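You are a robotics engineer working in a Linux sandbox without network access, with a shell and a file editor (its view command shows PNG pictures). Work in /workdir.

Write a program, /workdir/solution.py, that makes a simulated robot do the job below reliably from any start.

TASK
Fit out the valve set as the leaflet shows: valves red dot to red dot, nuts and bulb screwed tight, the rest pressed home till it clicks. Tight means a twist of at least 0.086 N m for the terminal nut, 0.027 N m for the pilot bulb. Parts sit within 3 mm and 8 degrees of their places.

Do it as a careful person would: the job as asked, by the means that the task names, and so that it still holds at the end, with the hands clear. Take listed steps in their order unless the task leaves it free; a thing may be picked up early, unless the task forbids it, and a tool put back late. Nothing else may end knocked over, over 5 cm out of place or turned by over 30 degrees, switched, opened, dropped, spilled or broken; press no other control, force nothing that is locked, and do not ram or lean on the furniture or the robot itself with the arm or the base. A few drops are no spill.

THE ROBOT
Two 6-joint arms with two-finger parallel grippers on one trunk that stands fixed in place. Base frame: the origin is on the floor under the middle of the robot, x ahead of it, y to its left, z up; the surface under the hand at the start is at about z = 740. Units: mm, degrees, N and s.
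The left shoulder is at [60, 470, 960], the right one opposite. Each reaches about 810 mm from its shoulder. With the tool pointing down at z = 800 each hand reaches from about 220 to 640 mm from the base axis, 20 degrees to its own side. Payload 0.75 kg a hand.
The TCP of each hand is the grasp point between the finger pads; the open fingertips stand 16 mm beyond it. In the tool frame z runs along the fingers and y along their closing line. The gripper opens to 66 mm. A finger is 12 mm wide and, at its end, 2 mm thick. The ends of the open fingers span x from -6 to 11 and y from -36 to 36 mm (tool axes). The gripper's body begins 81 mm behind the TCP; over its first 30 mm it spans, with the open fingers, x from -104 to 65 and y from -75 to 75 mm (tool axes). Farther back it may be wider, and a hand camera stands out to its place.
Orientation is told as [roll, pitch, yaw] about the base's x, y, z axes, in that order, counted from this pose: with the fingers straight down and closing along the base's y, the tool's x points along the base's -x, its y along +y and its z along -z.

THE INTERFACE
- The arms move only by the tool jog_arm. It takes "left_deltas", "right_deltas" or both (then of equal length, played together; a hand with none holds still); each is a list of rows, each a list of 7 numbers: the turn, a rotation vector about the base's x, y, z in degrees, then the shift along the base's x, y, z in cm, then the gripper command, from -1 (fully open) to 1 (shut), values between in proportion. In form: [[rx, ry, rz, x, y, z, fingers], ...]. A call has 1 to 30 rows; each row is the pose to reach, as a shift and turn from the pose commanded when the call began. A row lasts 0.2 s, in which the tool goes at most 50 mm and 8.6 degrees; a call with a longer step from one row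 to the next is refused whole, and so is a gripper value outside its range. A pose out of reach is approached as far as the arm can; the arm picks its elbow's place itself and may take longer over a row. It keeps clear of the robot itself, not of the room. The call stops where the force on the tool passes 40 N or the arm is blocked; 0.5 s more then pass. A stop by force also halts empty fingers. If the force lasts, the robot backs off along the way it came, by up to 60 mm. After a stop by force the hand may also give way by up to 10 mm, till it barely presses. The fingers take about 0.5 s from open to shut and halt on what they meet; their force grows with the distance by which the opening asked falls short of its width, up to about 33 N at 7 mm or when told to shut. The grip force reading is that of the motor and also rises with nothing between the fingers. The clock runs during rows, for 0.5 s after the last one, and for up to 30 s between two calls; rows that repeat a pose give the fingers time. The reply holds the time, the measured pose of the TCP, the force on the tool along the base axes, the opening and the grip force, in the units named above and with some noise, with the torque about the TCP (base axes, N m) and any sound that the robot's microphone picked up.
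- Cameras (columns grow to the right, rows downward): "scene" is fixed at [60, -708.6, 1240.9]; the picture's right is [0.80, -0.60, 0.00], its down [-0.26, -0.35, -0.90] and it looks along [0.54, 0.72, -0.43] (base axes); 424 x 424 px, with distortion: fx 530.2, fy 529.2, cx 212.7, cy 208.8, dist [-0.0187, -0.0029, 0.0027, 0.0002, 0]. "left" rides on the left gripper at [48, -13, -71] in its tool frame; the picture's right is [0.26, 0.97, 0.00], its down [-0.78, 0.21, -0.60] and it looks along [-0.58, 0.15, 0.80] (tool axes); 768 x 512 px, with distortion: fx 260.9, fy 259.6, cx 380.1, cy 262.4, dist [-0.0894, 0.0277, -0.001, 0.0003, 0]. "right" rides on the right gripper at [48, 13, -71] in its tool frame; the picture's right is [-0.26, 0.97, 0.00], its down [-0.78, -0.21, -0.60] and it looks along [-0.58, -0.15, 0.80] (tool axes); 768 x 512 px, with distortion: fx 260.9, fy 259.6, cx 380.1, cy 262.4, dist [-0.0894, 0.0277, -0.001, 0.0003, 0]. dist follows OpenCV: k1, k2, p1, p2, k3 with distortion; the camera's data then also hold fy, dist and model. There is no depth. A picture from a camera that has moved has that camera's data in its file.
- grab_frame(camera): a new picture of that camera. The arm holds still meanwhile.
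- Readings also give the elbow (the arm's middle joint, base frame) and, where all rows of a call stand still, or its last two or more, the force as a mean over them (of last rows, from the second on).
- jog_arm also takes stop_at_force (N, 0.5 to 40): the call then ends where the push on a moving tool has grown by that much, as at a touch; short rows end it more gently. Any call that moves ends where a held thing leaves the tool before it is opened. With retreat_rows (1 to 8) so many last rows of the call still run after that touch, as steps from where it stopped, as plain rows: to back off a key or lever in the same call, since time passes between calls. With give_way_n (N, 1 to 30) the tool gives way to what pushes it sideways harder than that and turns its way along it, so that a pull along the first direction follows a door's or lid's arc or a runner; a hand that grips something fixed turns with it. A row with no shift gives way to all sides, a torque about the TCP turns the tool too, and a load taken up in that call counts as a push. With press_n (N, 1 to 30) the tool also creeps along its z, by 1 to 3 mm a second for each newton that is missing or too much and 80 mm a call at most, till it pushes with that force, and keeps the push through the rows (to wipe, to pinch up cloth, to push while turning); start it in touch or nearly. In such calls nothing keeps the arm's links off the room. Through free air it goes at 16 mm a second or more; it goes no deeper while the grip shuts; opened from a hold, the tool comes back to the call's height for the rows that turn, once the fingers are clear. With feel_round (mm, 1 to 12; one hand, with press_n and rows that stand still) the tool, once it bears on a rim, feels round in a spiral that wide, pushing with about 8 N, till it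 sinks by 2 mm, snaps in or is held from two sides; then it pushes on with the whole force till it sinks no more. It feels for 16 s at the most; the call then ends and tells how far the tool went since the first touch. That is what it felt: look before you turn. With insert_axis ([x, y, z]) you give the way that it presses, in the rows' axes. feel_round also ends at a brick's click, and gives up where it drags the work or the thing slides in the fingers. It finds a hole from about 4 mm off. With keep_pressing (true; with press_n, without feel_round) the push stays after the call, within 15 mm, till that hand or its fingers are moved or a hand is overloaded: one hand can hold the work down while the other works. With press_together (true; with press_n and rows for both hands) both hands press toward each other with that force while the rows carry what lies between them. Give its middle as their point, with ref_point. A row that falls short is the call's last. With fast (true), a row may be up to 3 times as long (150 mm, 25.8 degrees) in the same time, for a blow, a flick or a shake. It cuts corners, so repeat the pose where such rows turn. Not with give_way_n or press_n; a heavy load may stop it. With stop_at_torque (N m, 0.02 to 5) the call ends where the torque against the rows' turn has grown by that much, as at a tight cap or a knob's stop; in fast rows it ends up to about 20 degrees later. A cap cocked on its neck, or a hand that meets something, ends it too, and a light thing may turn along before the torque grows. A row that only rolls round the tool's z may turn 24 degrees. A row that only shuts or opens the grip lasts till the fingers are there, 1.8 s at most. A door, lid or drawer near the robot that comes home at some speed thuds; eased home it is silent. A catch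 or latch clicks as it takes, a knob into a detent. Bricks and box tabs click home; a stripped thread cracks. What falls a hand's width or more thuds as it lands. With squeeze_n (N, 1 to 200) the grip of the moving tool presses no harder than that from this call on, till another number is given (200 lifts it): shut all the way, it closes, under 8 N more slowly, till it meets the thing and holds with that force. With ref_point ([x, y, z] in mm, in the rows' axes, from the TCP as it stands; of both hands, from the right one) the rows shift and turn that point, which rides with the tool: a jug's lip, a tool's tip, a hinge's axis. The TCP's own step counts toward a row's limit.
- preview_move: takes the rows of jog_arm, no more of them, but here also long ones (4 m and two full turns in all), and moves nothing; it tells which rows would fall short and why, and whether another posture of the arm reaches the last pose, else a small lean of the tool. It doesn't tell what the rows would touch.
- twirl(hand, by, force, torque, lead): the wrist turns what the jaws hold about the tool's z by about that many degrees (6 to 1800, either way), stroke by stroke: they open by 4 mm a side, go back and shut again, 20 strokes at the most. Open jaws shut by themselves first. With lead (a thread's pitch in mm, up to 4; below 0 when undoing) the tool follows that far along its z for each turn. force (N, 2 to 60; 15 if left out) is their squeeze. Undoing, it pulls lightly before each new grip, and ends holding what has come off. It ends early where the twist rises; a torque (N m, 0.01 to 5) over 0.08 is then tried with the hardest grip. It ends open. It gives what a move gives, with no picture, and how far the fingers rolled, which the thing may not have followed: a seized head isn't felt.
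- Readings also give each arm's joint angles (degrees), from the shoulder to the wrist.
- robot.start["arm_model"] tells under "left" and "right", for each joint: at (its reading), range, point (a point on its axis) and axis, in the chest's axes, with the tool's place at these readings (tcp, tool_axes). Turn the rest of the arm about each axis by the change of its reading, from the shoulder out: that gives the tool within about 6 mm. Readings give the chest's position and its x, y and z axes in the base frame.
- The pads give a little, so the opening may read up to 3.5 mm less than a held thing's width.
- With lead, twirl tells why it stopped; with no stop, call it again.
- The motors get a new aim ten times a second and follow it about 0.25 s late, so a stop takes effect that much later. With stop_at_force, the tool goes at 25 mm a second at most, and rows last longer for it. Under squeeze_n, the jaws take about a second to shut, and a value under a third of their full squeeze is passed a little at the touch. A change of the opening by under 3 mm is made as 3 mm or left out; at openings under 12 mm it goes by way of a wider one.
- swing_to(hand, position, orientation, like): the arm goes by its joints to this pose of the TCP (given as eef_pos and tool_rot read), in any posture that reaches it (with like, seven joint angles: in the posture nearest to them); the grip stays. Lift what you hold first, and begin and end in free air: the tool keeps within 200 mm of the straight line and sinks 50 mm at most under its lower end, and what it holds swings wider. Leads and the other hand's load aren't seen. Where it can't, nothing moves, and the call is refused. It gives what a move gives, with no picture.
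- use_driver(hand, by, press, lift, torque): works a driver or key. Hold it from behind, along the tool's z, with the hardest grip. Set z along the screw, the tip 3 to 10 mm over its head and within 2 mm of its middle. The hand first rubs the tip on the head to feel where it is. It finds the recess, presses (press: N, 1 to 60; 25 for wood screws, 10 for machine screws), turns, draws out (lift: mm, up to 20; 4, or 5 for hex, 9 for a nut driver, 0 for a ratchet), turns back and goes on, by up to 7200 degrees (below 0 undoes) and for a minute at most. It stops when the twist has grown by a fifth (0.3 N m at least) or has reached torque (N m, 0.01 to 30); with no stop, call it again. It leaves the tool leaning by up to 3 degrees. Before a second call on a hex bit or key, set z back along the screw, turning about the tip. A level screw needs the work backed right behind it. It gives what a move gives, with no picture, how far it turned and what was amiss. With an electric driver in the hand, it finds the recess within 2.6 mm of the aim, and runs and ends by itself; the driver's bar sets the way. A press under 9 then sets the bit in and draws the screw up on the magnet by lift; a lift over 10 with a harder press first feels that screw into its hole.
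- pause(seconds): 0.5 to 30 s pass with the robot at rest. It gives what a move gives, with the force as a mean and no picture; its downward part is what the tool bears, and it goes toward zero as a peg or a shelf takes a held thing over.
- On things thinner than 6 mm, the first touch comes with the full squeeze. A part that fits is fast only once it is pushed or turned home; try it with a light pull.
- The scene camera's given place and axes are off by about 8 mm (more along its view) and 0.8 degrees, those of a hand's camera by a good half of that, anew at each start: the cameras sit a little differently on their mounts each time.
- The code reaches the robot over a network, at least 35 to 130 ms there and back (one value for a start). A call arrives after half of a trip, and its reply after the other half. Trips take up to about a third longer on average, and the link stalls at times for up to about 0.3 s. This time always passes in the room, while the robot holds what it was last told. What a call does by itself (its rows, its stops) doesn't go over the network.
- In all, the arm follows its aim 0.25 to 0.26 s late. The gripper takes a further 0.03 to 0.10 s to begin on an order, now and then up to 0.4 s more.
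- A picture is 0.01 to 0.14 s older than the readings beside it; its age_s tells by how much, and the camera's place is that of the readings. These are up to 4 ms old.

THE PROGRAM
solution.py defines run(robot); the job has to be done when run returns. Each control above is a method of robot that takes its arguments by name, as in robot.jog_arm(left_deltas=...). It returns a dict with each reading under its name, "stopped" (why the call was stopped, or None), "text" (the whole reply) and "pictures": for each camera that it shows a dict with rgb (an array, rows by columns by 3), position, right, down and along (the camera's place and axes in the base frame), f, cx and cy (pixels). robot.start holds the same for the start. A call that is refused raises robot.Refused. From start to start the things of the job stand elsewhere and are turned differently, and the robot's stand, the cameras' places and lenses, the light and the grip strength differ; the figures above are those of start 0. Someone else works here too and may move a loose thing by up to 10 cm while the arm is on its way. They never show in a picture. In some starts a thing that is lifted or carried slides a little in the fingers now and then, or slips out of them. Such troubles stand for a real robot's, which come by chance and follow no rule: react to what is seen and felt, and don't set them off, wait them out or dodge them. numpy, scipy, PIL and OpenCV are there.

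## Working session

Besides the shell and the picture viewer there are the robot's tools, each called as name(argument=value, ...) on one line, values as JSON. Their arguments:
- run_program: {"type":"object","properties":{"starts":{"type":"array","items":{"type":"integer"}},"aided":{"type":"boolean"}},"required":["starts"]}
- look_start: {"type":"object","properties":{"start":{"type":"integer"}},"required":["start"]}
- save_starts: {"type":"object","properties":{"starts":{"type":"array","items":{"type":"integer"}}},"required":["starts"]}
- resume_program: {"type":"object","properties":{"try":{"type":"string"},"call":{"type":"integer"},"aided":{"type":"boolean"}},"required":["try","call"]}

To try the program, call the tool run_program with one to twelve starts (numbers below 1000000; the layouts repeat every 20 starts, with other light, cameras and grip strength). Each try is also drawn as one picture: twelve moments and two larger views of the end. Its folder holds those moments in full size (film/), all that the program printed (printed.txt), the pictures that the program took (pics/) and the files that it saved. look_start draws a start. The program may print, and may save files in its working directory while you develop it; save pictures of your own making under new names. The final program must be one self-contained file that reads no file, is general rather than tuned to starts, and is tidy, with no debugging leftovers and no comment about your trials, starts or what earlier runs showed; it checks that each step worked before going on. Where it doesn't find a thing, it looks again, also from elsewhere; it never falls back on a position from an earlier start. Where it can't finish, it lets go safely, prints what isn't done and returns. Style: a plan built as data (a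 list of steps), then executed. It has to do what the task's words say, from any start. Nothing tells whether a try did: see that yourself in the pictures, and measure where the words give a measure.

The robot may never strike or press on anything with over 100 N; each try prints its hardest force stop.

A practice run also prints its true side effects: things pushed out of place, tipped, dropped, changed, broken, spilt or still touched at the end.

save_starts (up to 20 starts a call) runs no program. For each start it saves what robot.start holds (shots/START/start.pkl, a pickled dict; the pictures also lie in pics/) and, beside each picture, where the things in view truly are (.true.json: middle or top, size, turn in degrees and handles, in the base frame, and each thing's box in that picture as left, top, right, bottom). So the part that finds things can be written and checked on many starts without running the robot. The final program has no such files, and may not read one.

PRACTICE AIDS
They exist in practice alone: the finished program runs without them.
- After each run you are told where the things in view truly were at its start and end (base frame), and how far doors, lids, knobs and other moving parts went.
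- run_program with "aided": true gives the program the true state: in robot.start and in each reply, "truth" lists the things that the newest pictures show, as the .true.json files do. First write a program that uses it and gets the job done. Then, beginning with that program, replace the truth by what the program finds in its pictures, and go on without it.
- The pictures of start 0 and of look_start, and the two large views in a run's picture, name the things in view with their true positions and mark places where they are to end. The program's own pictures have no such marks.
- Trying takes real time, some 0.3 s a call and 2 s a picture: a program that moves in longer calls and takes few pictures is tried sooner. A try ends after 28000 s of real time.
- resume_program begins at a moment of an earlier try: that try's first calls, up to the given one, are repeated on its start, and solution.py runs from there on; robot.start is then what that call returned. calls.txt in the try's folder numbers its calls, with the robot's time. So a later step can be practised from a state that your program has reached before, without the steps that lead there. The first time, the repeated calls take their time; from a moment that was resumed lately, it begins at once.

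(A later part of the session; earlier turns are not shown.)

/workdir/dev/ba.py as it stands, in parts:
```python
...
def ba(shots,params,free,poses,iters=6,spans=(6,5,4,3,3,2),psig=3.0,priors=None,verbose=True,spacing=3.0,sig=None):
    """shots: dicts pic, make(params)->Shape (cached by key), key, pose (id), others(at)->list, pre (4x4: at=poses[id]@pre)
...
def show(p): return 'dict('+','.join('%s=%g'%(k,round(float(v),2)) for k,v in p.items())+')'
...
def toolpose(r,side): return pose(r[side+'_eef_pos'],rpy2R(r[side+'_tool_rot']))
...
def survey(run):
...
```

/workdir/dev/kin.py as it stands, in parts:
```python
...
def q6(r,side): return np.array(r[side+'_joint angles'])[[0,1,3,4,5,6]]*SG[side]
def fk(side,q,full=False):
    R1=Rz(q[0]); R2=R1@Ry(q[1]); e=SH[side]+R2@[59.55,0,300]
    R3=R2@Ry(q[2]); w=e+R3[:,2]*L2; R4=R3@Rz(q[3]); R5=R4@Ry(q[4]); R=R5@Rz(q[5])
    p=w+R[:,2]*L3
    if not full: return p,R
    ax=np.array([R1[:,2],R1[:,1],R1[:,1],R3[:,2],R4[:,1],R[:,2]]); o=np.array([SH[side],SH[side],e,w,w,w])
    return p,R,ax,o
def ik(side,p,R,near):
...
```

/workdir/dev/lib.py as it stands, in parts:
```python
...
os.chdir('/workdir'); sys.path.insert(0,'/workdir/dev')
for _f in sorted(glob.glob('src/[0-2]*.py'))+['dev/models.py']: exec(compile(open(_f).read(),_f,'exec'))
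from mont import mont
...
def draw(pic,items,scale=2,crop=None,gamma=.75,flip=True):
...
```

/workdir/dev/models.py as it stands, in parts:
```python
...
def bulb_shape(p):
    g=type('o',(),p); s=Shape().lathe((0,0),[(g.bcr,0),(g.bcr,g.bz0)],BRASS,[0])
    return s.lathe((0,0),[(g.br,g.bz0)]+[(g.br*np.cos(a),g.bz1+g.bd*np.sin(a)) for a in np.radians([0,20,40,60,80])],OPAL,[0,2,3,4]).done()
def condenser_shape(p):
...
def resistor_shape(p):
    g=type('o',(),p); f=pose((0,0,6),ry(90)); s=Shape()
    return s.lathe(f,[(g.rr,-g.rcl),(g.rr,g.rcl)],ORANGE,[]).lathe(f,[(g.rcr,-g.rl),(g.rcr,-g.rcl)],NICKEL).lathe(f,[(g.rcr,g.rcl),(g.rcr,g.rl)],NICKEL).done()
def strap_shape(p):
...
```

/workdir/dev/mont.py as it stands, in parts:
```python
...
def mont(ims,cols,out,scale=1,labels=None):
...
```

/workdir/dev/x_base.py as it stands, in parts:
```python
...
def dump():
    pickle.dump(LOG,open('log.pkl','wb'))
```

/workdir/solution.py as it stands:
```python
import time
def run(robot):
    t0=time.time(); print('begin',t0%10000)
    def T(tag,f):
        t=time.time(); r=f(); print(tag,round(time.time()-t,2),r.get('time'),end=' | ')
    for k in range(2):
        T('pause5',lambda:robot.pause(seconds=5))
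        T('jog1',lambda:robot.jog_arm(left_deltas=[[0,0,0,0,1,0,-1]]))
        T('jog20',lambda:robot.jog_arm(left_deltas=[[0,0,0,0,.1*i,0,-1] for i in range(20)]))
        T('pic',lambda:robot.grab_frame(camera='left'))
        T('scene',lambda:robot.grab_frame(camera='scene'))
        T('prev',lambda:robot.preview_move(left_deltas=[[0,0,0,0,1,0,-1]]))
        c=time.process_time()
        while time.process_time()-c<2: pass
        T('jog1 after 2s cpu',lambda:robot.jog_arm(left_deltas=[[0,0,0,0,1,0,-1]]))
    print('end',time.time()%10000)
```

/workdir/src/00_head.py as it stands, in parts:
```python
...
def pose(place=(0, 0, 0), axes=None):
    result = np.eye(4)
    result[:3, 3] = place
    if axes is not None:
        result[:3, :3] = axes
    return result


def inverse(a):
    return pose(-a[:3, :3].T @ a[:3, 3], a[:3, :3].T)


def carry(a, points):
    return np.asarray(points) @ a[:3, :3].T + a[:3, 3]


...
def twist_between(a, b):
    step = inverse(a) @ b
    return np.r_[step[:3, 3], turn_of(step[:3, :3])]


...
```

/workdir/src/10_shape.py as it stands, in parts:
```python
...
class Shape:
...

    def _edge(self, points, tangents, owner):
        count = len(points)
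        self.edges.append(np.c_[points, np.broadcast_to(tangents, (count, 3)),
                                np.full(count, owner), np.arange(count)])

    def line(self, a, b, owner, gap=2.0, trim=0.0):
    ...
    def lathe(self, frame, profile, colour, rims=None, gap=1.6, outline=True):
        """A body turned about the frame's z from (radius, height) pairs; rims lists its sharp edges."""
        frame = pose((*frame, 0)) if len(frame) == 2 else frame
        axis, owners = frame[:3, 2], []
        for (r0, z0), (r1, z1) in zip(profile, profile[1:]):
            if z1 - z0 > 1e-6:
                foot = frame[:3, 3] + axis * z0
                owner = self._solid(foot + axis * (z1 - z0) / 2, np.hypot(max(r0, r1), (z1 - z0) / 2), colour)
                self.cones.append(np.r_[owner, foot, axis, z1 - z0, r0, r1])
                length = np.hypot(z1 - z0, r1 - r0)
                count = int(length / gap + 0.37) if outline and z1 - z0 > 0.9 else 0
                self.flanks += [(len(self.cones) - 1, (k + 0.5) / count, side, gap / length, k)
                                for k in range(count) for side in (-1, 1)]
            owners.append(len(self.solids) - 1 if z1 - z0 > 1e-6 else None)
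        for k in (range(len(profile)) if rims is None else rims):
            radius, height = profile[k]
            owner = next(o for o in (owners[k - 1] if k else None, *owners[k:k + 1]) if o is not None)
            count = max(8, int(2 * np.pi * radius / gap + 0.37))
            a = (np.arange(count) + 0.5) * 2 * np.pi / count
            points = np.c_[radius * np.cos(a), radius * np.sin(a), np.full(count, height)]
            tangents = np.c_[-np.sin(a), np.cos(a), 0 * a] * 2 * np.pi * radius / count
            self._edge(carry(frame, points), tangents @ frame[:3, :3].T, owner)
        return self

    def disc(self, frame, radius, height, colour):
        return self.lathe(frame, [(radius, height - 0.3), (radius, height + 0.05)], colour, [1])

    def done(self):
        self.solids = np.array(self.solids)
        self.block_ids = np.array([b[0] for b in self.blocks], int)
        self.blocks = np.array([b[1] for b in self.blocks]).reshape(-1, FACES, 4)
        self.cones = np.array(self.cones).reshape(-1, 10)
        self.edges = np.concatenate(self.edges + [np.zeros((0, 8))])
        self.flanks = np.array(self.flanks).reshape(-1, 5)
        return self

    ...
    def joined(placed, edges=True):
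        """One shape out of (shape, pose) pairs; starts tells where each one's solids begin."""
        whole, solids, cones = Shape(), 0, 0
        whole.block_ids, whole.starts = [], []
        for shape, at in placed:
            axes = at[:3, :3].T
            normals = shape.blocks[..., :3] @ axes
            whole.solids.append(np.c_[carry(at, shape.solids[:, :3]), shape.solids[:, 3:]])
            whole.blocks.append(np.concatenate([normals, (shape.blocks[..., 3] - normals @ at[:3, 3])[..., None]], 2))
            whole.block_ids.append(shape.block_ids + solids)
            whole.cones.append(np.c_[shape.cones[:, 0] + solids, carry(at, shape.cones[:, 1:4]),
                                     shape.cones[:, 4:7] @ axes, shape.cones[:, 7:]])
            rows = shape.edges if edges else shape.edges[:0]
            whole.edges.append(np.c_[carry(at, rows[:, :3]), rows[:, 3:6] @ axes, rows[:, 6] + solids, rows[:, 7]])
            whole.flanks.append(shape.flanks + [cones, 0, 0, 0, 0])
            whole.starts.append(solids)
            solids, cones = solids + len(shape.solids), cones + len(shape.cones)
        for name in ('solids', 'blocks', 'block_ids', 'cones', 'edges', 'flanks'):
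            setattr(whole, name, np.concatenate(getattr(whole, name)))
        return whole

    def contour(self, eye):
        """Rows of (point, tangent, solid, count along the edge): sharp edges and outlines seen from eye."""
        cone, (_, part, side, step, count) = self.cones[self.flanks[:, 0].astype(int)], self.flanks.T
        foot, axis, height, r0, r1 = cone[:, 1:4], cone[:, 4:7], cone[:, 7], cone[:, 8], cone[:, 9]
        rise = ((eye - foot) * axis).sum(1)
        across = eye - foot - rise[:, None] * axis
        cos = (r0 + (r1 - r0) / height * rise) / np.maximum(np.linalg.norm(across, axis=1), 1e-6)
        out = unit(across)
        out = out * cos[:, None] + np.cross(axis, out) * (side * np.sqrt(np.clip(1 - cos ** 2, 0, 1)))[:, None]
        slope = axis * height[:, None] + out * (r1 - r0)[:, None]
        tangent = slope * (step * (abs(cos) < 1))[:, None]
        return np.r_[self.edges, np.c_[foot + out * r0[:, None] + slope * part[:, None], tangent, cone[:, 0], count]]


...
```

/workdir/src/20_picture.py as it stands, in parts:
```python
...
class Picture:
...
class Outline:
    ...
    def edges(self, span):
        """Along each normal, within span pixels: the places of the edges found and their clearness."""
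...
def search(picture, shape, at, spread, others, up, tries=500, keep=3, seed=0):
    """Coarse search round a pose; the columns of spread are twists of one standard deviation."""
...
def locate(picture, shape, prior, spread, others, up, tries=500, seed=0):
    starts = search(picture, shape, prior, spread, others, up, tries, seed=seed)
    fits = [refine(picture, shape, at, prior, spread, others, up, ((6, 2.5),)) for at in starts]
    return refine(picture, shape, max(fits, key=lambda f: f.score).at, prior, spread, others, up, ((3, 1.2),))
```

View /workdir/v.png

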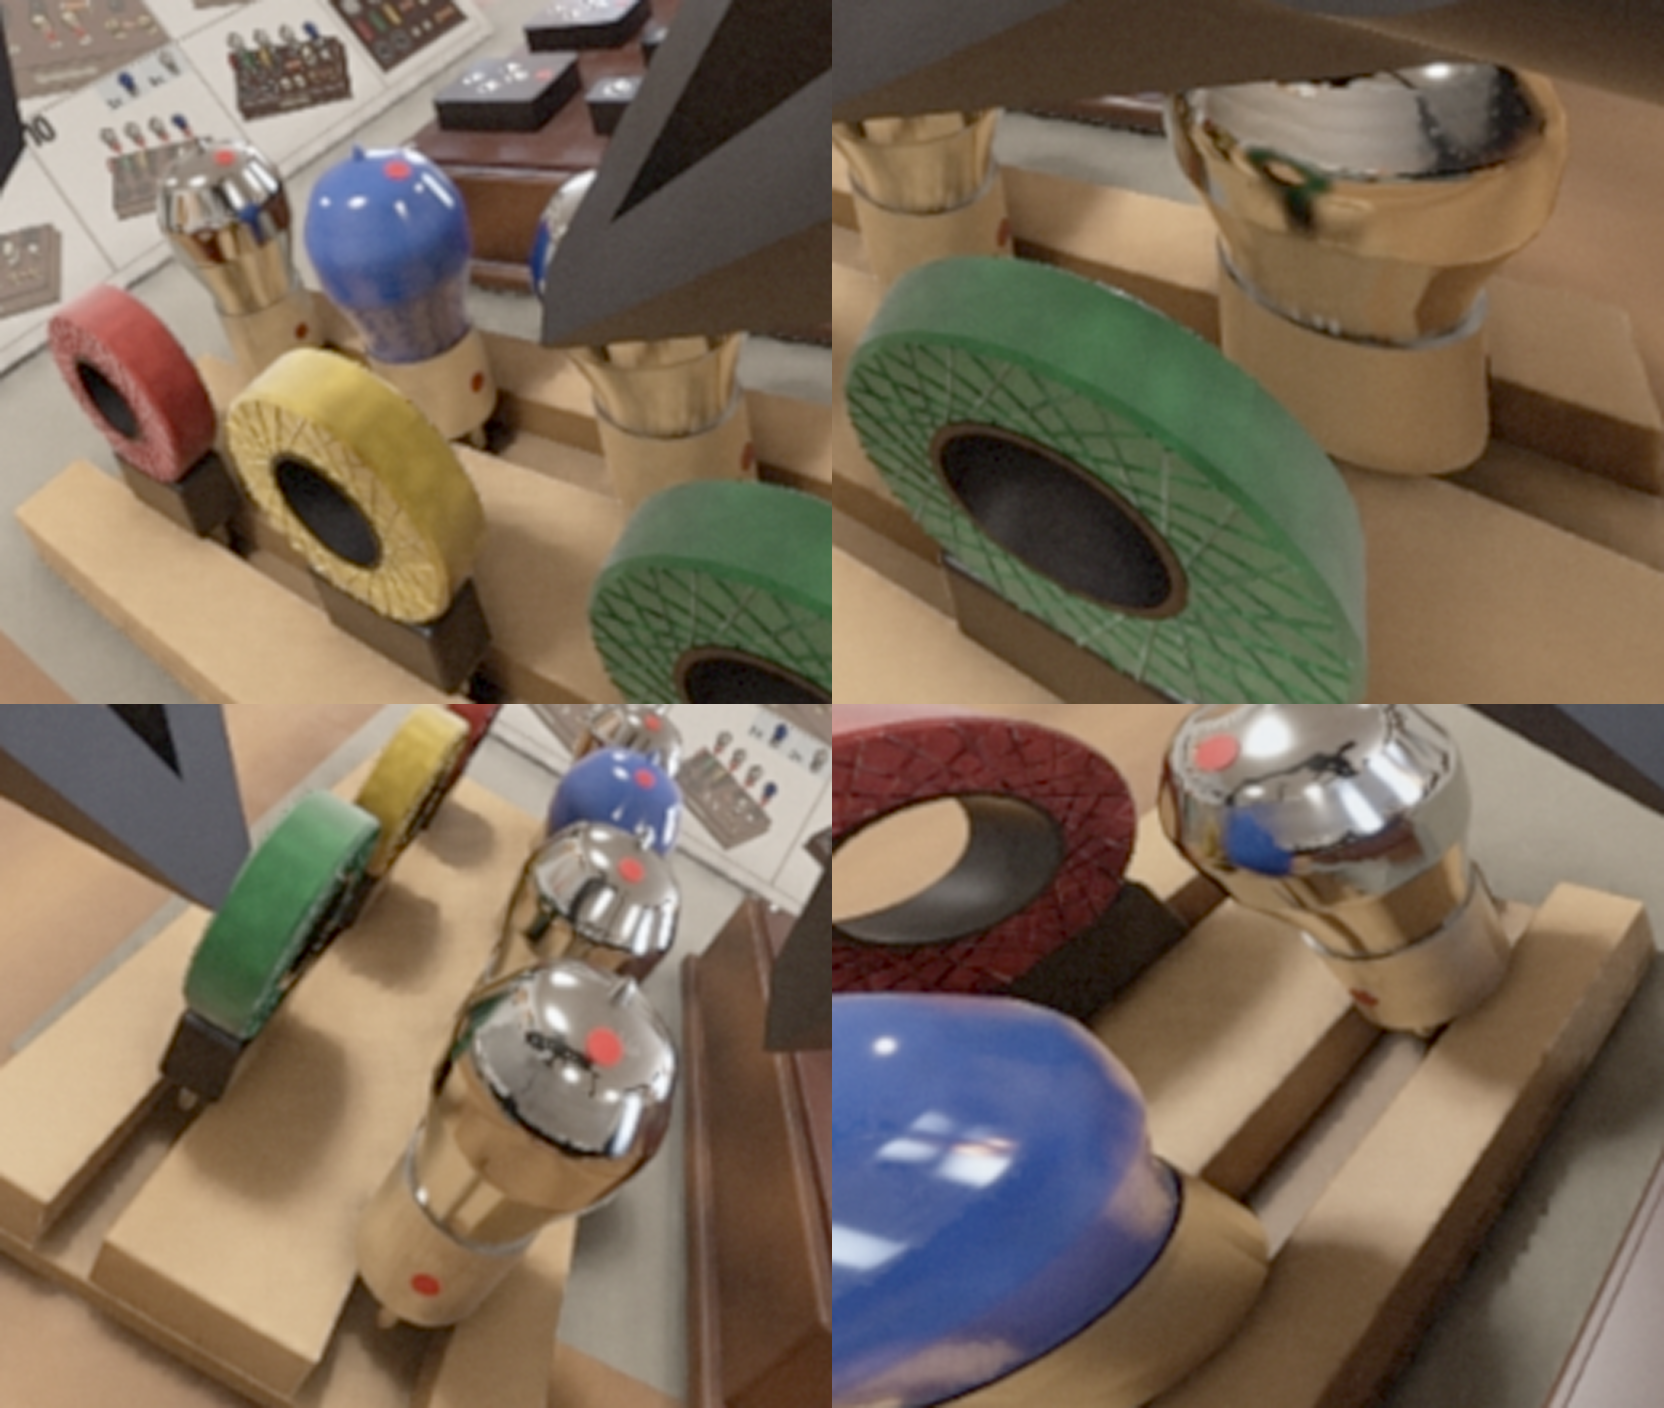

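```bash
cd /workdir/dev; cat >> models.py <<'E'

GLASS_BLUE=(70,90,170,.8); FOOT=(50,42,38,.8); GREEN=(50,115,65,1); YELLOW=(185,155,55,1); CRIMSON=(150,45,45,1)
VALVE=dict(pz=12,pr=1.8,vbr=15,vbz=31,vr0=14,vr1=15.5,vz1=46,vr2=20.3,vz2=59,vr3=20.3,vz3=67,vr4=15.5,vz4=77,vr5=6,vz5=82.5,dy=-11,dz=80.5,dt=30,dr=2.8,bdz=20,bdr=2.6,
  or_=25,oz=52,ow=6,oi=10.5,fw=7,fl=16,fz0=12,fz1=28,opr=2)
def valve_shape(p,colour=MIRROR):
    g=type('o',(),p); s=Shape()
    s.lathe((0,0),[(g.vbr,g.pz),(g.vbr,g.vbz)],MIRROR)
    s.lathe((0,0),[(g.vr0,g.vbz),(g.vr1,g.vz1),(g.vr2,g.vz2),(g.vr3,g.vz3),(g.vr4,g.vz4),(g.vr5,g.vz5)],colour,[])
    s.lathe((0,0),[(2,g.vz5),(1,87)],colour,[],outline=False)
    s.disc(pose((0,g.dy,g.dz),rx(g.dt)),g.dr,.3,RED).disc(pose((0,-g.vbr,g.bdz),rx(90)),g.bdr,.1,RED)
    for xy in((-8,0),(8,0),(0,11),(0,-7)): s.lathe(xy,[(g.pr,0),(g.pr,g.pz)],NICKEL,[0])
    return s.done()
def coil_shape(p,colour):
    g=type('o',(),p); s=Shape(); f=pose((0,0,g.oz),ry(90))
    s.lathe(f,[(g.or_,-g.ow),(g.or_,g.ow)],colour).lathe(f,[(g.oi,-g.ow-.1),(g.oi,g.ow+.1)],FOOT,outline=False)
    s.box((-g.fw,g.fw),(-g.fl,g.fl),(g.fz0,g.fz1),FOOT,rounded=0)
    for y in(-9,9): s.lathe((0,y),[(g.opr,0),(g.opr,g.fz0)],NICKEL,[0])
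    return s.done()
RACK=dict(a0=-60,a1=-38,b0=-28,b1=13,c0=37,c1=55,ry0=-125,ry1=125,rz=20,vx=25,vzz=8,ox=-33,ozz=8,oy=0,op=75)
def rack_only(p):
    g=type('o',(),p); s=Shape()
    s.box((g.a0,g.c1),(g.ry0,g.ry1),(0,8),BEECH,gap=6)
    for x in((g.a0,g.a1),(g.b0,g.b1),(g.c0,g.c1)): s.box(x,(g.ry0,g.ry1),(8,g.rz),BEECH,gap=4,foot=False)
    return s.done()
def rack_shape(p):
    g=type('o',(),p); V=valve_shape(p); pl=[(rack_only(p),pose())]
    pl+=[(V,pose((g.vx,y,g.vzz))) for y in(-96,-32,96)]+[(valve_shape(p,GLASS_BLUE),pose((g.vx,32,g.vzz)))]
    pl+=[(coil_shape(p,c),pose((g.ox,g.oy+k*g.op,g.ozz))) for k,c in((-1,GREEN),(0,YELLOW),(1,CRIMSON))]
    return Shape.joined(pl)
E
cat > t11.py <<'E'
from ba import *
import kin
log=survey('runs/005_start14'); p={**VALVE,**RACK}
S=rack_shape(p); W=pose((526,226,740),rz(-93))@pose((-25,-32,0)); shots=[];poses={}
st=pickle.load(open('shots/14/start.pkl','rb')); N=inverse(toolpose(st,'left'))@Picture(st['pictures']['left']).told
for i in [33,35,36,37,41]+list(range(42,52)):
    e=log[i]; pic=e['P']; t=pic.told@inverse(N); q=kin.ik('left',t[:3,3],t[:3,:3],kin.q6(e['read'],'left'))
    pp,R=kin.fk('left',q+[-.21,-.06,.13,.08,-1.88,-1.5]); T=pose(pp+[-3.27,1.64,-.22],R)@pose((1.47,-.26,-.77))
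    at=e['toolincam']@inverse(T)@W; up=pic.told[2,:3]
    sp=np.diag([1.5,1.5,1.5,.3,.3,.6])
    f=locate(pic,S,at,sp,e['others'],up,tries=1000); print(i,'%.2f'%f.support,f.count,twist_between(at,f.at))
    poses[i]=at; shots.append(dict(pic=pic,key=0,make=rack_shape,pose=i,others=lambda at,e=e:e['others'],pr=(at,np.diag([.7,.7,.7,.2,.2,.4]))))
pri={s['pose']:s['pr'] for s in shots}
ba(shots,p,['a0','a1','b0','b1','c0','c1','ry0','ry1','rz'],poses,4,(12,10,8),psig=4,priors=pri)
ba(shots,p,[k for k in p if k not in('vx','vzz','ozz','pr','opr','pz')],poses,8,(8,6,5,4,3),psig=1.5,priors=pri,sig={'dt':10})
print(show(p)); print([round(s['fit'].support,2) for s in shots]); pickle.dump((p,poses),open('dev/rack1.pkl','wb'))
mont([draw(shots[i]['pic'],[(shots[i]['fit'],(0,255,0))],2.5,(100,200,620,312),.65) for i in(10,13)],1,'v.png')
E
time python3 t11.py
```

```text
33 0.40 662 [ 2.79  0.11  2.71 -0.43  0.69  0.45]
35 0.37 511 [ 1.47  0.28  1.34 -0.12  0.46  0.78]
36 0.39 450 [ 3.49 -0.21  2.71 -0.13  0.33  0.34]
37 0.33 392 [2.89 1.13 0.53 0.42 0.15 1.22]
41 0.36 231 [-0.92 -0.09  1.54  0.13  0.61  0.13]
42 0.40 550 [ 0.9   0.31  3.95 -0.25 -0.26  0.18]
43 0.43 594 [ 1.12  0.92  1.69  0.28 -0.58  0.01]
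44 0.41 585 [ 1.06  0.42  1.82 -0.42 -0.5   0.22]
45 0.42 373 [-0.01  0.77  0.72 -0.35  0.03  0.4 ]
46 0.31 671 [-0.96  1.36  0.59 -0.18 -0.82  0.31]
47 0.31 608 [-0.67  1.92  1.13  0.36 -1.13  0.06]
48 0.40 547 [ 2.67  0.12  3.03 -0.72  0.09  0.04]
49 0.38 675 [ 1.88  1.62  1.54  0.16 -0.5  -0.17]
50 0.36 882 [-0.45  1.38 -0.02  0.2  -0.1   0.33]
51 0.39 566 [ 0.41 -1.79  0.55 -0.36 -0.17 -0.03]
it 0 rms 0.519 support 0.450 step 3.01
it 1 rms 0.516 support 0.454 step 0.24
it 2 rms 0.515 support 0.456 step 0.04
it 3 rms 0.514 support 0.456 step 0.13
a0=-62.99, a1=-39.32, b0=-27.47, b1=14.03, c0=35.73, c1=57.01, ry0=-125.09, ry1=125.46, rz=18.10
it 0 rms 0.455 support 0.534 step 5.34
it 1 rms 0.445 support 0.548 step 2.56
it 2 rms 0.443 support 0.551 step 0.97
it 3 rms 0.441 support 0.553 step 0.57
it 4 rms 0.438 support 0.552 step 0.76
it 5 rms 0.439 support 0.552 step 0.77
it 6 rms 0.439 support 0.552 step 0.78
it 7 rms 0.437 support 0.552 step 1.17
vbr=14.49, vbz=35.90, vr0=13.28, vr1=14.61(0.2), vz1=43.84(0.6), vr2=19.14, vz2=56.69(0.2), vr3=20.27, vz3=68.88, vr4=14.71(0.2), vz4=80.43(0.3), vr5=7.67(1.3), vz5=85.00(0.8), dy=-10.49, dz=83.41, dt=23.62(0.9), dr=2.77, bdz=20.15(0.5), bdr=0.51(0.3), or_=24.78, oz=51.51, ow=6.57, oi=13.33, fw=6.99, fl=15.43, fz0=11.33, fz1=28.95, a0=-63.03, a1=-39.32, b0=-27.30, b1=13.95, c0=35.71, c1=56.84, ry0=-124.93, ry1=125.21, rz=18.30, ox=-33.14, oy=0.01, op=75.08
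dict(pz=12,pr=1.8,vbr=14.49,vbz=35.9,vr0=13.28,vr1=14.61,vz1=43.84,vr2=19.14,vz2=56.69,vr3=20.27,vz3=68.88,vr4=14.71,vz4=80.43,vr5=7.67,vz5=85,dy=-10.49,dz=83.41,dt=23.62,dr=2.77,bdz=20.15,bdr=0.51,or_=24.78,oz=51.51,ow=6.57,oi=13.33,fw=6.99,fl=15.43,fz0=11.33,fz1=28.95,opr=2,a0=-63.03,a1=-39.32,b0=-27.3,b1=13.95,c0=35.71,c1=56.84,ry0=-124.93,ry1=125.21,rz=18.3,vx=25,vzz=8,ox=-33.14,ozz=8,oy=0.01,op=75.08)
[0.6, 0.6, 0.61, 0.58, 0.57, 0.55, 0.55, 0.51, 0.51, 0.46, 0.5, 0.61, 0.57, 0.56, 0.53]
real	0m12.546s
user	0m20.853s
sys	0m0.455s
```

View /workdir/v.png

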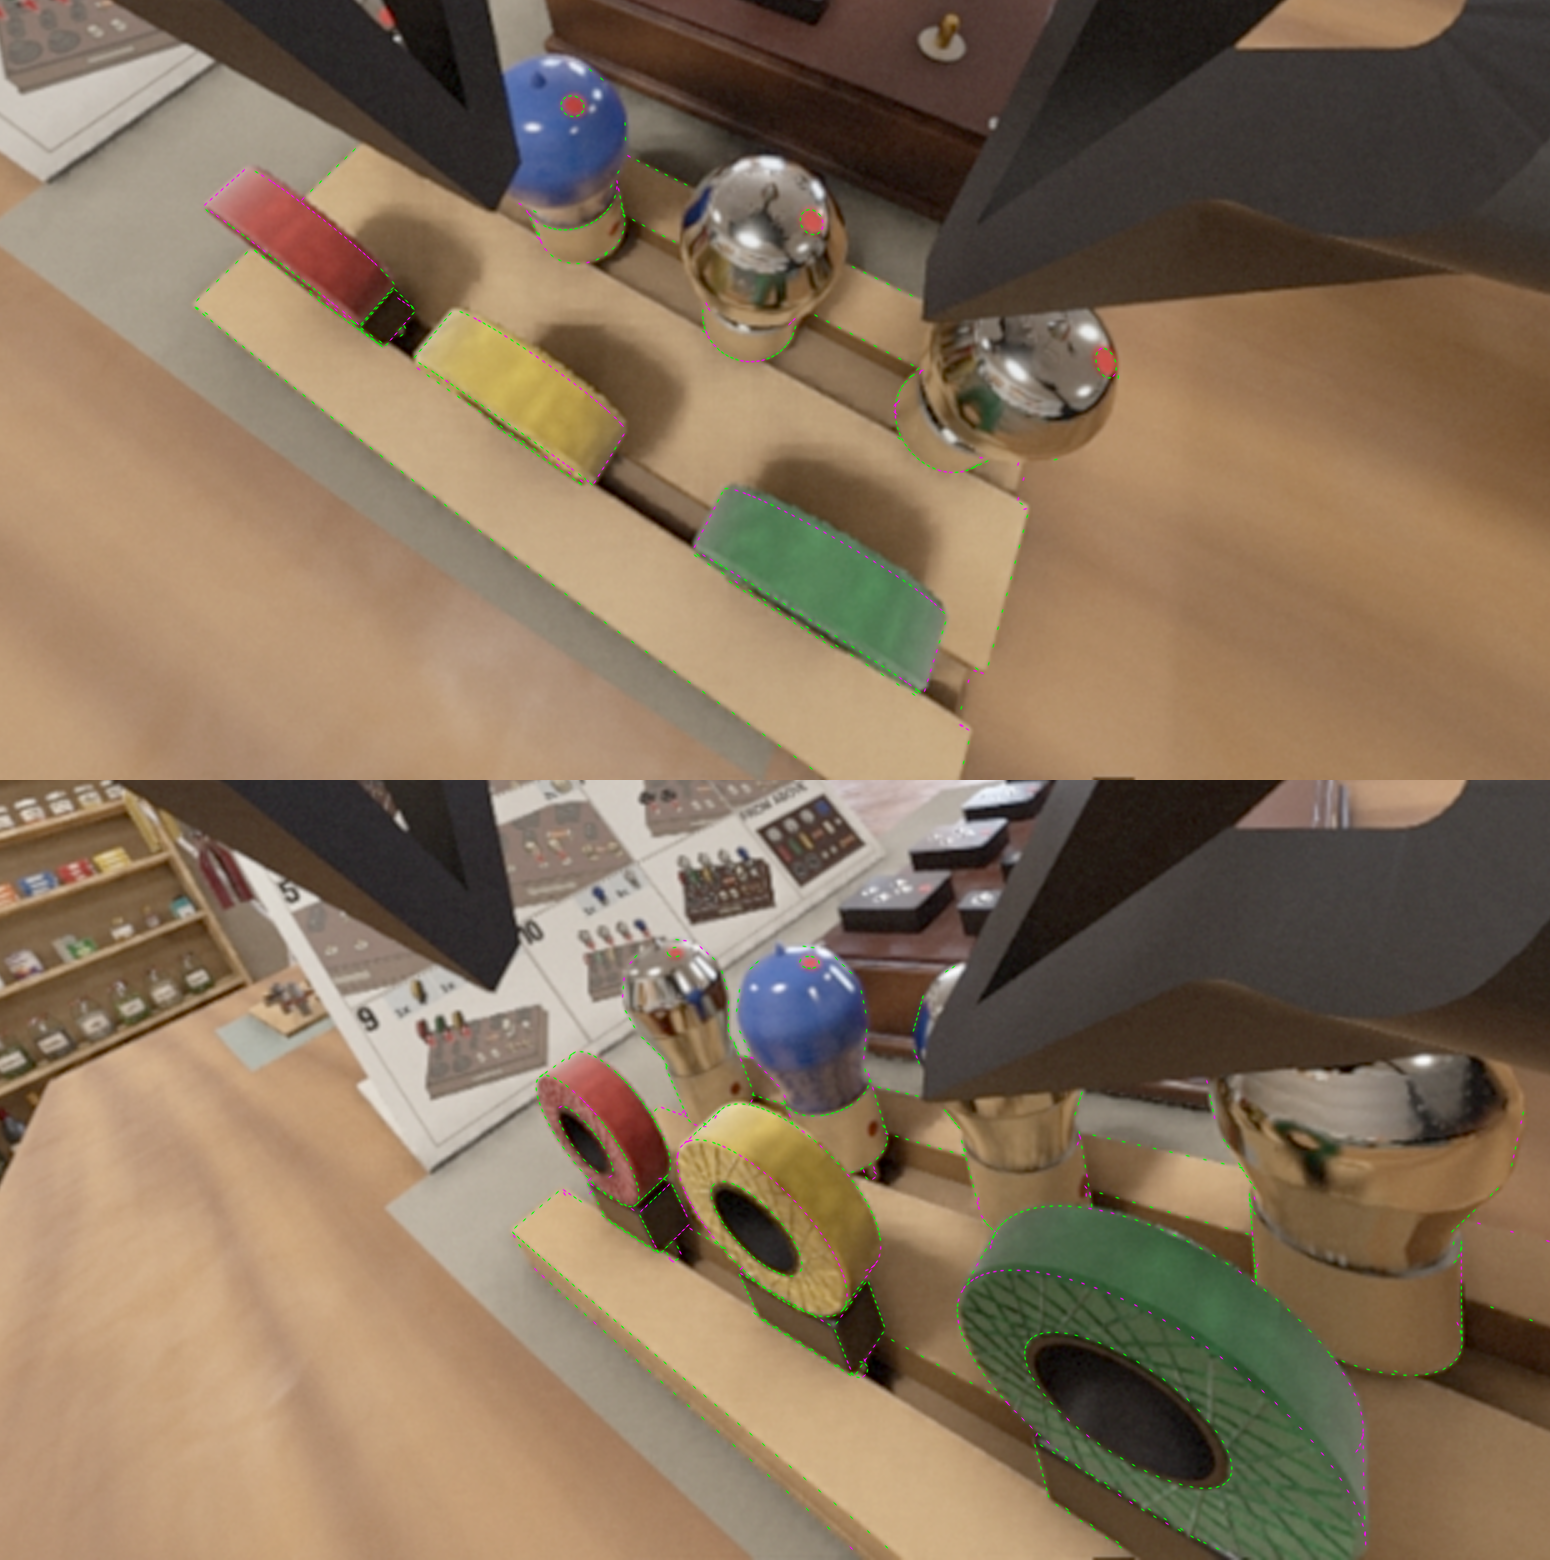

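```bash
cd /workdir && python3 - <<'E'
s=open('src/10_shape.py').read()
s=s.replace('''    def _edge(self, points, tangents, owner):
        count = len(points)
        self.edges.append(np.c_[points, np.broadcast_to(tangents, (count, 3)),
                                np.full(count, owner), np.arange(count)])
''','''    def _edge(self, points, tangents, owner, normals=0.0):
        """An edge that is given the normals of its two faces shows only where it is the outline."""
        count = len(points)
        self.edges.append(np.c_[points, np.broadcast_to(tangents, (count, 3)), np.full(count, owner),
                                np.arange(count), np.broadcast_to(normals, (count, 6))])
''')
s=s.replace('''        for k in (range(len(profile)) if rims is None else rims):
            radius, height = profile[k]
''','''        slopes = np.diff([(0, profile[0][1]), *profile, (0, profile[-1][1])], axis=0)
        for k, (radius, height) in enumerate(profile):
''')
s=s.replace('''            self._edge(carry(frame, points), tangents @ frame[:3, :3].T, owner)''','''            normals = np.hstack([np.c_[dz * np.cos(a), dz * np.sin(a), 0 * a - dr] @ frame[:3, :3].T
                                 for dr, dz in slopes[k:k + 2]])
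            if rims is None or k in rims:
                self._edge(carry(frame, points), tangents @ frame[:3, :3].T, owner)
            elif outline:
                self._edge(carry(frame, points), tangents @ frame[:3, :3].T, owner, normals)''')
s=s.replace("[(radius, height - 0.3), (radius, height + 0.05)], colour, [1])","[(radius, height - 0.3), (radius, height + 0.05)], colour, [1], outline=False)")
s=s.replace("np.zeros((0, 8))","np.zeros((0, 14))")
s=s.replace("whole.edges.append(np.c_[carry(at, rows[:, :3]), rows[:, 3:6] @ axes, rows[:, 6] + solids, rows[:, 7]])","""whole.edges.append(np.c_[carry(at, rows[:, :3]), rows[:, 3:6] @ axes, rows[:, 6] + solids, rows[:, 7],
                                     rows[:, 8:11] @ axes, rows[:, 11:] @ axes])""")
s=s.replace('''        return np.r_[self.edges, np.c_[''','''        edges, toward = self.edges[:, :8].copy(), eye - self.edges[:, :3]
        edges[(self.edges[:, 8:11] * toward).sum(1) * (self.edges[:, 11:] * toward).sum(1) > 0, 3:6] = 0
        return np.r_[edges, np.c_[''')
open('src/10_shape.py','w').write(s)
s=open('dev/models.py').read()
s=s.replace("OPAL,[0,2,3,4]","OPAL,[0]").replace("ORANGE,[])","ORANGE,[])")
open('dev/models.py','w').write(s)
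s=open('dev/t11.py').read()
s=s.replace("p={**VALVE,**RACK}","p,_=pickle.load(open('dev/rack1.pkl','rb')); p.update(bdr=2.6,bdz=22,vz5=84,vr5=8)")
s=s.replace("for i in(10,13)]","for i in(10,14)]")
open('dev/t11.py','w').write(s)
E
cd dev; time python3 t11.py | tail -4
```

```text
it 7 rms 0.451 support 0.554 step 0.20
vbr=14.45, vbz=35.97, vr0=13.38, vr1=14.54(0.2), vz1=43.60(0.5), vr2=18.93, vz2=56.15(0.2), vr3=19.95, vz3=69.18, vr4=15.26, vz4=79.37, vr5=10.84(0.2), vz5=83.53(0.2), dy=-10.47, dz=83.51, dt=23.52(0.9), dr=2.77, bdz=23.12, bdr=2.74, or_=24.76, oz=51.59, ow=6.58, oi=13.33, fw=7.01, fl=15.42, fz0=11.49, fz1=29.10, a0=-63.06, a1=-39.32, b0=-27.30, b1=13.96, c0=35.71, c1=56.85, ry0=-124.92, ry1=125.18, rz=18.40, ox=-33.15, oy=0.02, op=75.08
dict(pz=12,pr=1.8,vbr=14.45,vbz=35.97,vr0=13.38,vr1=14.54,vz1=43.6,vr2=18.93,vz2=56.15,vr3=19.95,vz3=69.18,vr4=15.26,vz4=79.37,vr5=10.84,vz5=83.53,dy=-10.47,dz=83.51,dt=23.52,dr=2.77,bdz=23.12,bdr=2.74,or_=24.76,oz=51.59,ow=6.58,oi=13.33,fw=7.01,fl=15.42,fz0=11.49,fz1=29.1,opr=2,a0=-63.06,a1=-39.32,b0=-27.3,b1=13.96,c0=35.71,c1=56.85,ry0=-124.92,ry1=125.18,rz=18.4,vx=25,vzz=8,ox=-33.15,ozz=8,oy=0.02,op=75.08)
[0.6, 0.6, 0.6, 0.58, 0.58, 0.57, 0.55, 0.52, 0.53, 0.47, 0.49, 0.61, 0.58, 0.56, 0.52]
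real	0m18.265s
user	0m29.904s
sys	0m0.623s
```

View /workdir/v.png

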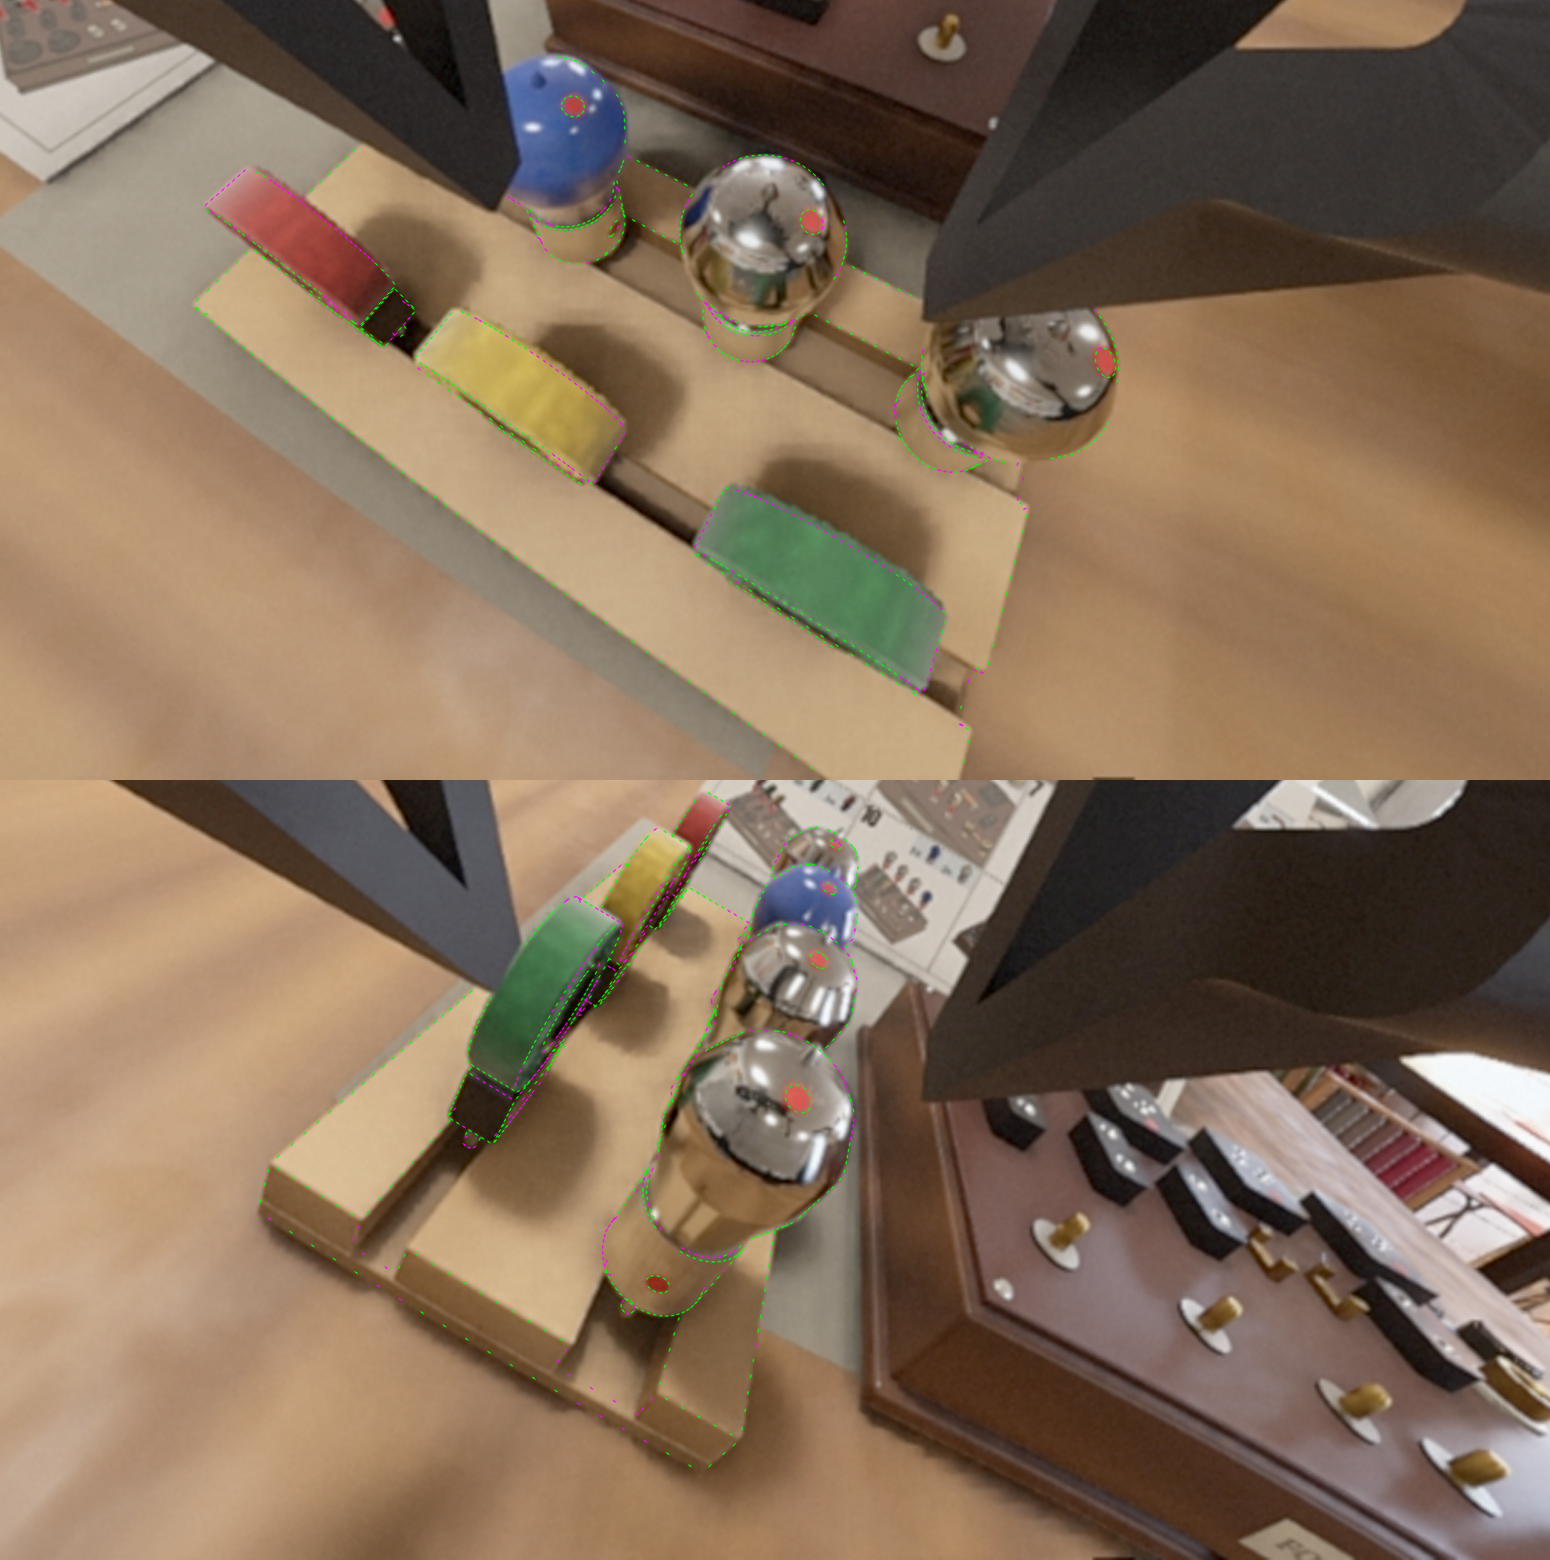

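```bash
cd /workdir/dev; python3 - <<'E'
import re,pickle
p,_=pickle.load(open('rack1.pkl','rb')); s=open('models.py').read()
def rep(s,name):
    m=re.search(name+r'=dict\(.*?\)\n',s,re.S); keys=re.findall(r'(\w+)=',m.group(0))[1:]
    return s.replace(m.group(0),name+'=dict('+','.join('%s=%g'%(k,round(float(p[k]),2)) for k in keys)+')\n')
open('models.py','w').write(rep(rep(s,'VALVE'),'RACK'))
E
cat ../runs/006_start14/solution.py | tail -50; cat plot.py; python3 -c "
import pickle
D=pickle.load(open('../runs/006_start14/D.pkl','rb')); print(len(D),D[0])"
```

```text
    c,s=np.cos(np.radians(a)),np.sin(np.radians(a)); return np.array([[c,0,s],[0,1.,0],[-s,0,c]])
def Rx(a):
    c,s=np.cos(np.radians(a)),np.sin(np.radians(a)); return np.array([[1.,0,0],[0,c,-s],[0,s,c]])
SH={'left':np.array([60,470,960.]),'right':np.array([60,-470,960.])}
SG={'left':np.array([-1,1,1,-1,1,-1.]),'right':np.ones(6)}
L1=np.hypot(59.55,300); A1=np.degrees(np.arctan2(59.55,300)); L2=300.; L3=199.75
def q6(r,side): return np.array(r[side+'_joint angles'])[[0,1,3,4,5,6]]*SG[side]
def fk(side,q,full=False):
    R1=Rz(q[0]); R2=R1@Ry(q[1]); e=SH[side]+R2@[59.55,0,300]
    R3=R2@Ry(q[2]); w=e+R3[:,2]*L2; R4=R3@Rz(q[3]); R5=R4@Ry(q[4]); R=R5@Rz(q[5])
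    p=w+R[:,2]*L3
    if not full: return p,R
    ax=np.array([R1[:,2],R1[:,1],R1[:,1],R3[:,2],R4[:,1],R[:,2]]); o=np.array([SH[side],SH[side],e,w,w,w])
    return p,R,ax,o
def ik(side,p,R,near):
    w=p-L3*R[:,2]-SH[side]; d=np.linalg.norm(w)
    q1=np.degrees(np.arctan2(w[1],w[0])); phi=np.degrees(np.arctan2(np.hypot(w[0],w[1]),w[2]))
    a=np.degrees(np.arccos(np.clip((L1**2+d*d-L2**2)/(2*L1*d),-1,1))); b=np.degrees(np.arccos(np.clip((d*d-L1**2-L2**2)/(2*L1*L2),-1,1)))
    q2=phi-a-A1; q3=b+A1
    M=(Rz(q1)@Ry(q2+q3)).T@R
    q5=np.degrees(np.arccos(np.clip(M[2,2],-1,1))); q4=np.degrees(np.arctan2(M[1,2],M[0,2])); q6=np.degrees(np.arctan2(M[2,1],-M[2,0]))
    best=None
    for c in ([q4,q5,q6],[q4+180,-q5,q6+180]):
        q=np.array([q1,q2,q3]+c); q=near+(q-near+180)%360-180
        if best is None or np.abs(q-near).sum()<np.abs(best-near).sum(): best=q
    return best
def R2rpy(R): return Rot.from_matrix(R@DOWN).as_euler('xyz',degrees=True)
def run(robot):
    side='right'; D=[]
    def rd(r):
        q=q6(r,side); return ik(side,np.array(r[side+'_eef_pos']),rpy2R(r[side+'_tool_rot']),q)
    st={}
    def rec(r,tag):
        D.append(dict(tag=tag,qc=st['q'].copy(),q=rd(r),t=r['time'],F=r[side+'_ft_force'],T=r[side+'_wrist_torque'],text=r['text']))
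    def jog(q,n=1,hold=1,tag=''):
        p0,R0=fk(side,st['q']); rows=[]
        for i in range(1,n+1):
            p,R=fk(side,st['q']+(q-st['q'])*i/n)
            rows.append([float(x) for x in np.r_[Rot.from_matrix(R@R0.T).as_rotvec(degrees=True),(p-p0)/10,-1]])
        r=robot.jog_arm(right_deltas=rows+[rows[-1]]*hold); st['q']=q.copy(); rec(r,tag)
    robot.jog_arm(left_deltas=[[0,0,0,0,3*i,0,-1] for i in range(1,11)])
    for q0 in ([25,25,85,0,70,25.],[40,55,45,0,50,10.]):
        q0=np.array(q0); p,R=fk(side,q0); st['q']=q0.copy()
        r=robot.swing_to(hand=side,position=[float(x) for x in p],orientation=[float(x) for x in R2rpy(R)]); rec(r,'swing'); print(r['text'])
        for k in range(3): rec(robot.pause(seconds=2),'pause')
        for j in range(6):
            for d in [.3]*6+[-.3]*12+[.3]*6:
                q=st['q'].copy(); q[j]+=d*(1 if j<3 else 1.5); jog(q,tag=f'j{j}')
        for k in range(3): rec(robot.pause(seconds=3),'pause')
    pickle.dump(D,open('D.pkl','wb'))
import numpy as np, cv2
COL=[(200,0,0),(0,140,0),(0,0,220),(200,130,0),(150,0,170),(0,160,170),(0,0,0)]
def plot(series,w=560,h=260,title='',dots=True):
    im=np.full((h,w,3),255,np.uint8)
    xs=np.concatenate([np.asarray(s[0],float) for s in series]); ys=np.concatenate([np.asarray(s[1],float) for s in series])
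    x0,x1,y0,y1=xs.min(),xs.max()+1e-9,ys.min(),ys.max()+1e-9
    f=lambda x,y:np.c_[45+(np.asarray(x,float)-x0)/(x1-x0)*(w-55),h-20-(np.asarray(y,float)-y0)/(y1-y0)*(h-40)].astype(np.int32)
    for v in np.linspace(y0,y1,5):
        p=f([x0,x1],[v,v]); cv2.line(im,tuple(p[0]),tuple(p[1]),(220,220,220)); cv2.putText(im,f'{v:.3g}',(1,p[0][1]+4),0,.35,(0,0,0))
    if y0<0<y1: p=f([x0,x1],[0,0]); cv2.line(im,tuple(p[0]),tuple(p[1]),(120,120,120))
    for v in np.linspace(x0,x1,6):
        p=f([v],[y0]); cv2.putText(im,f'{v:.3g}',(p[0][0]-12,h-5),0,.35,(0,0,0))
    for k,s in enumerate(series):
        P=f(s[0],s[1])
        if dots!='only': cv2.polylines(im,[P],False,COL[k%7],1,cv2.LINE_AA)
        if dots:
            for p in P: cv2.circle(im,tuple(p),2,COL[k%7],-1)
    cv2.putText(im,title,(50,13),0,.45,(0,0,0)); return im
302 {'tag': 'swing', 'qc': array([25., 25., 85.,  0., 70., 25.]), 'q': array([2.49083575e+01, 2.52348488e+01, 8.52819542e+01, 7.81530932e-02,
       7.01113841e+01, 2.50803203e+01]), 't': 4.0, 'F': [-0.1, 0.5, 2.0], 'T': [-0.06, 0.04, -0.06], 'text': 'time: 4.0\nleft_eef_pos: [276.1, 389.1, 1090.7]\nleft_tool_rot: [0.3, 0.6, -0.1]\nleft_ft_force: [2.7, -2.8, 3.0]\nleft_wrist_torque: [0.0, -0.06, 0.04]\nleft_grip_width: 66.0\nleft_grasp_force: 0.0\nleft_joint angles: [20.5, -23.5, 0.0, 107.5, 0.0, 96.7, 20.4]\nleft_elbow: [-1.1, 493.0, 1259.0]\nright_eef_pos: [477.6, -275.8, 901.1]\nright_tool_rot: [-0.2, 0.6, -0.2]\nright_ft_force: [-0.1, 0.5, 2.0]\nright_wrist_torque: [-0.06, 0.04, -0.06]\nright_grip_width: 66.0\nright_grasp_force: 0.1\nright_joint angles: [24.9, 25.3, 0.0, 85.2, 0.1, 70.2, 25.0]\nright_elbow: [224.9, -393.2, 1205.9]\nchest position: [0.1, -0.0, 959.9]\nchest axes: [[1.0, 0.0, 0.0], [0.0, 1.0, 0.0], [0.0, 0.0, 1.0]]'}
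```

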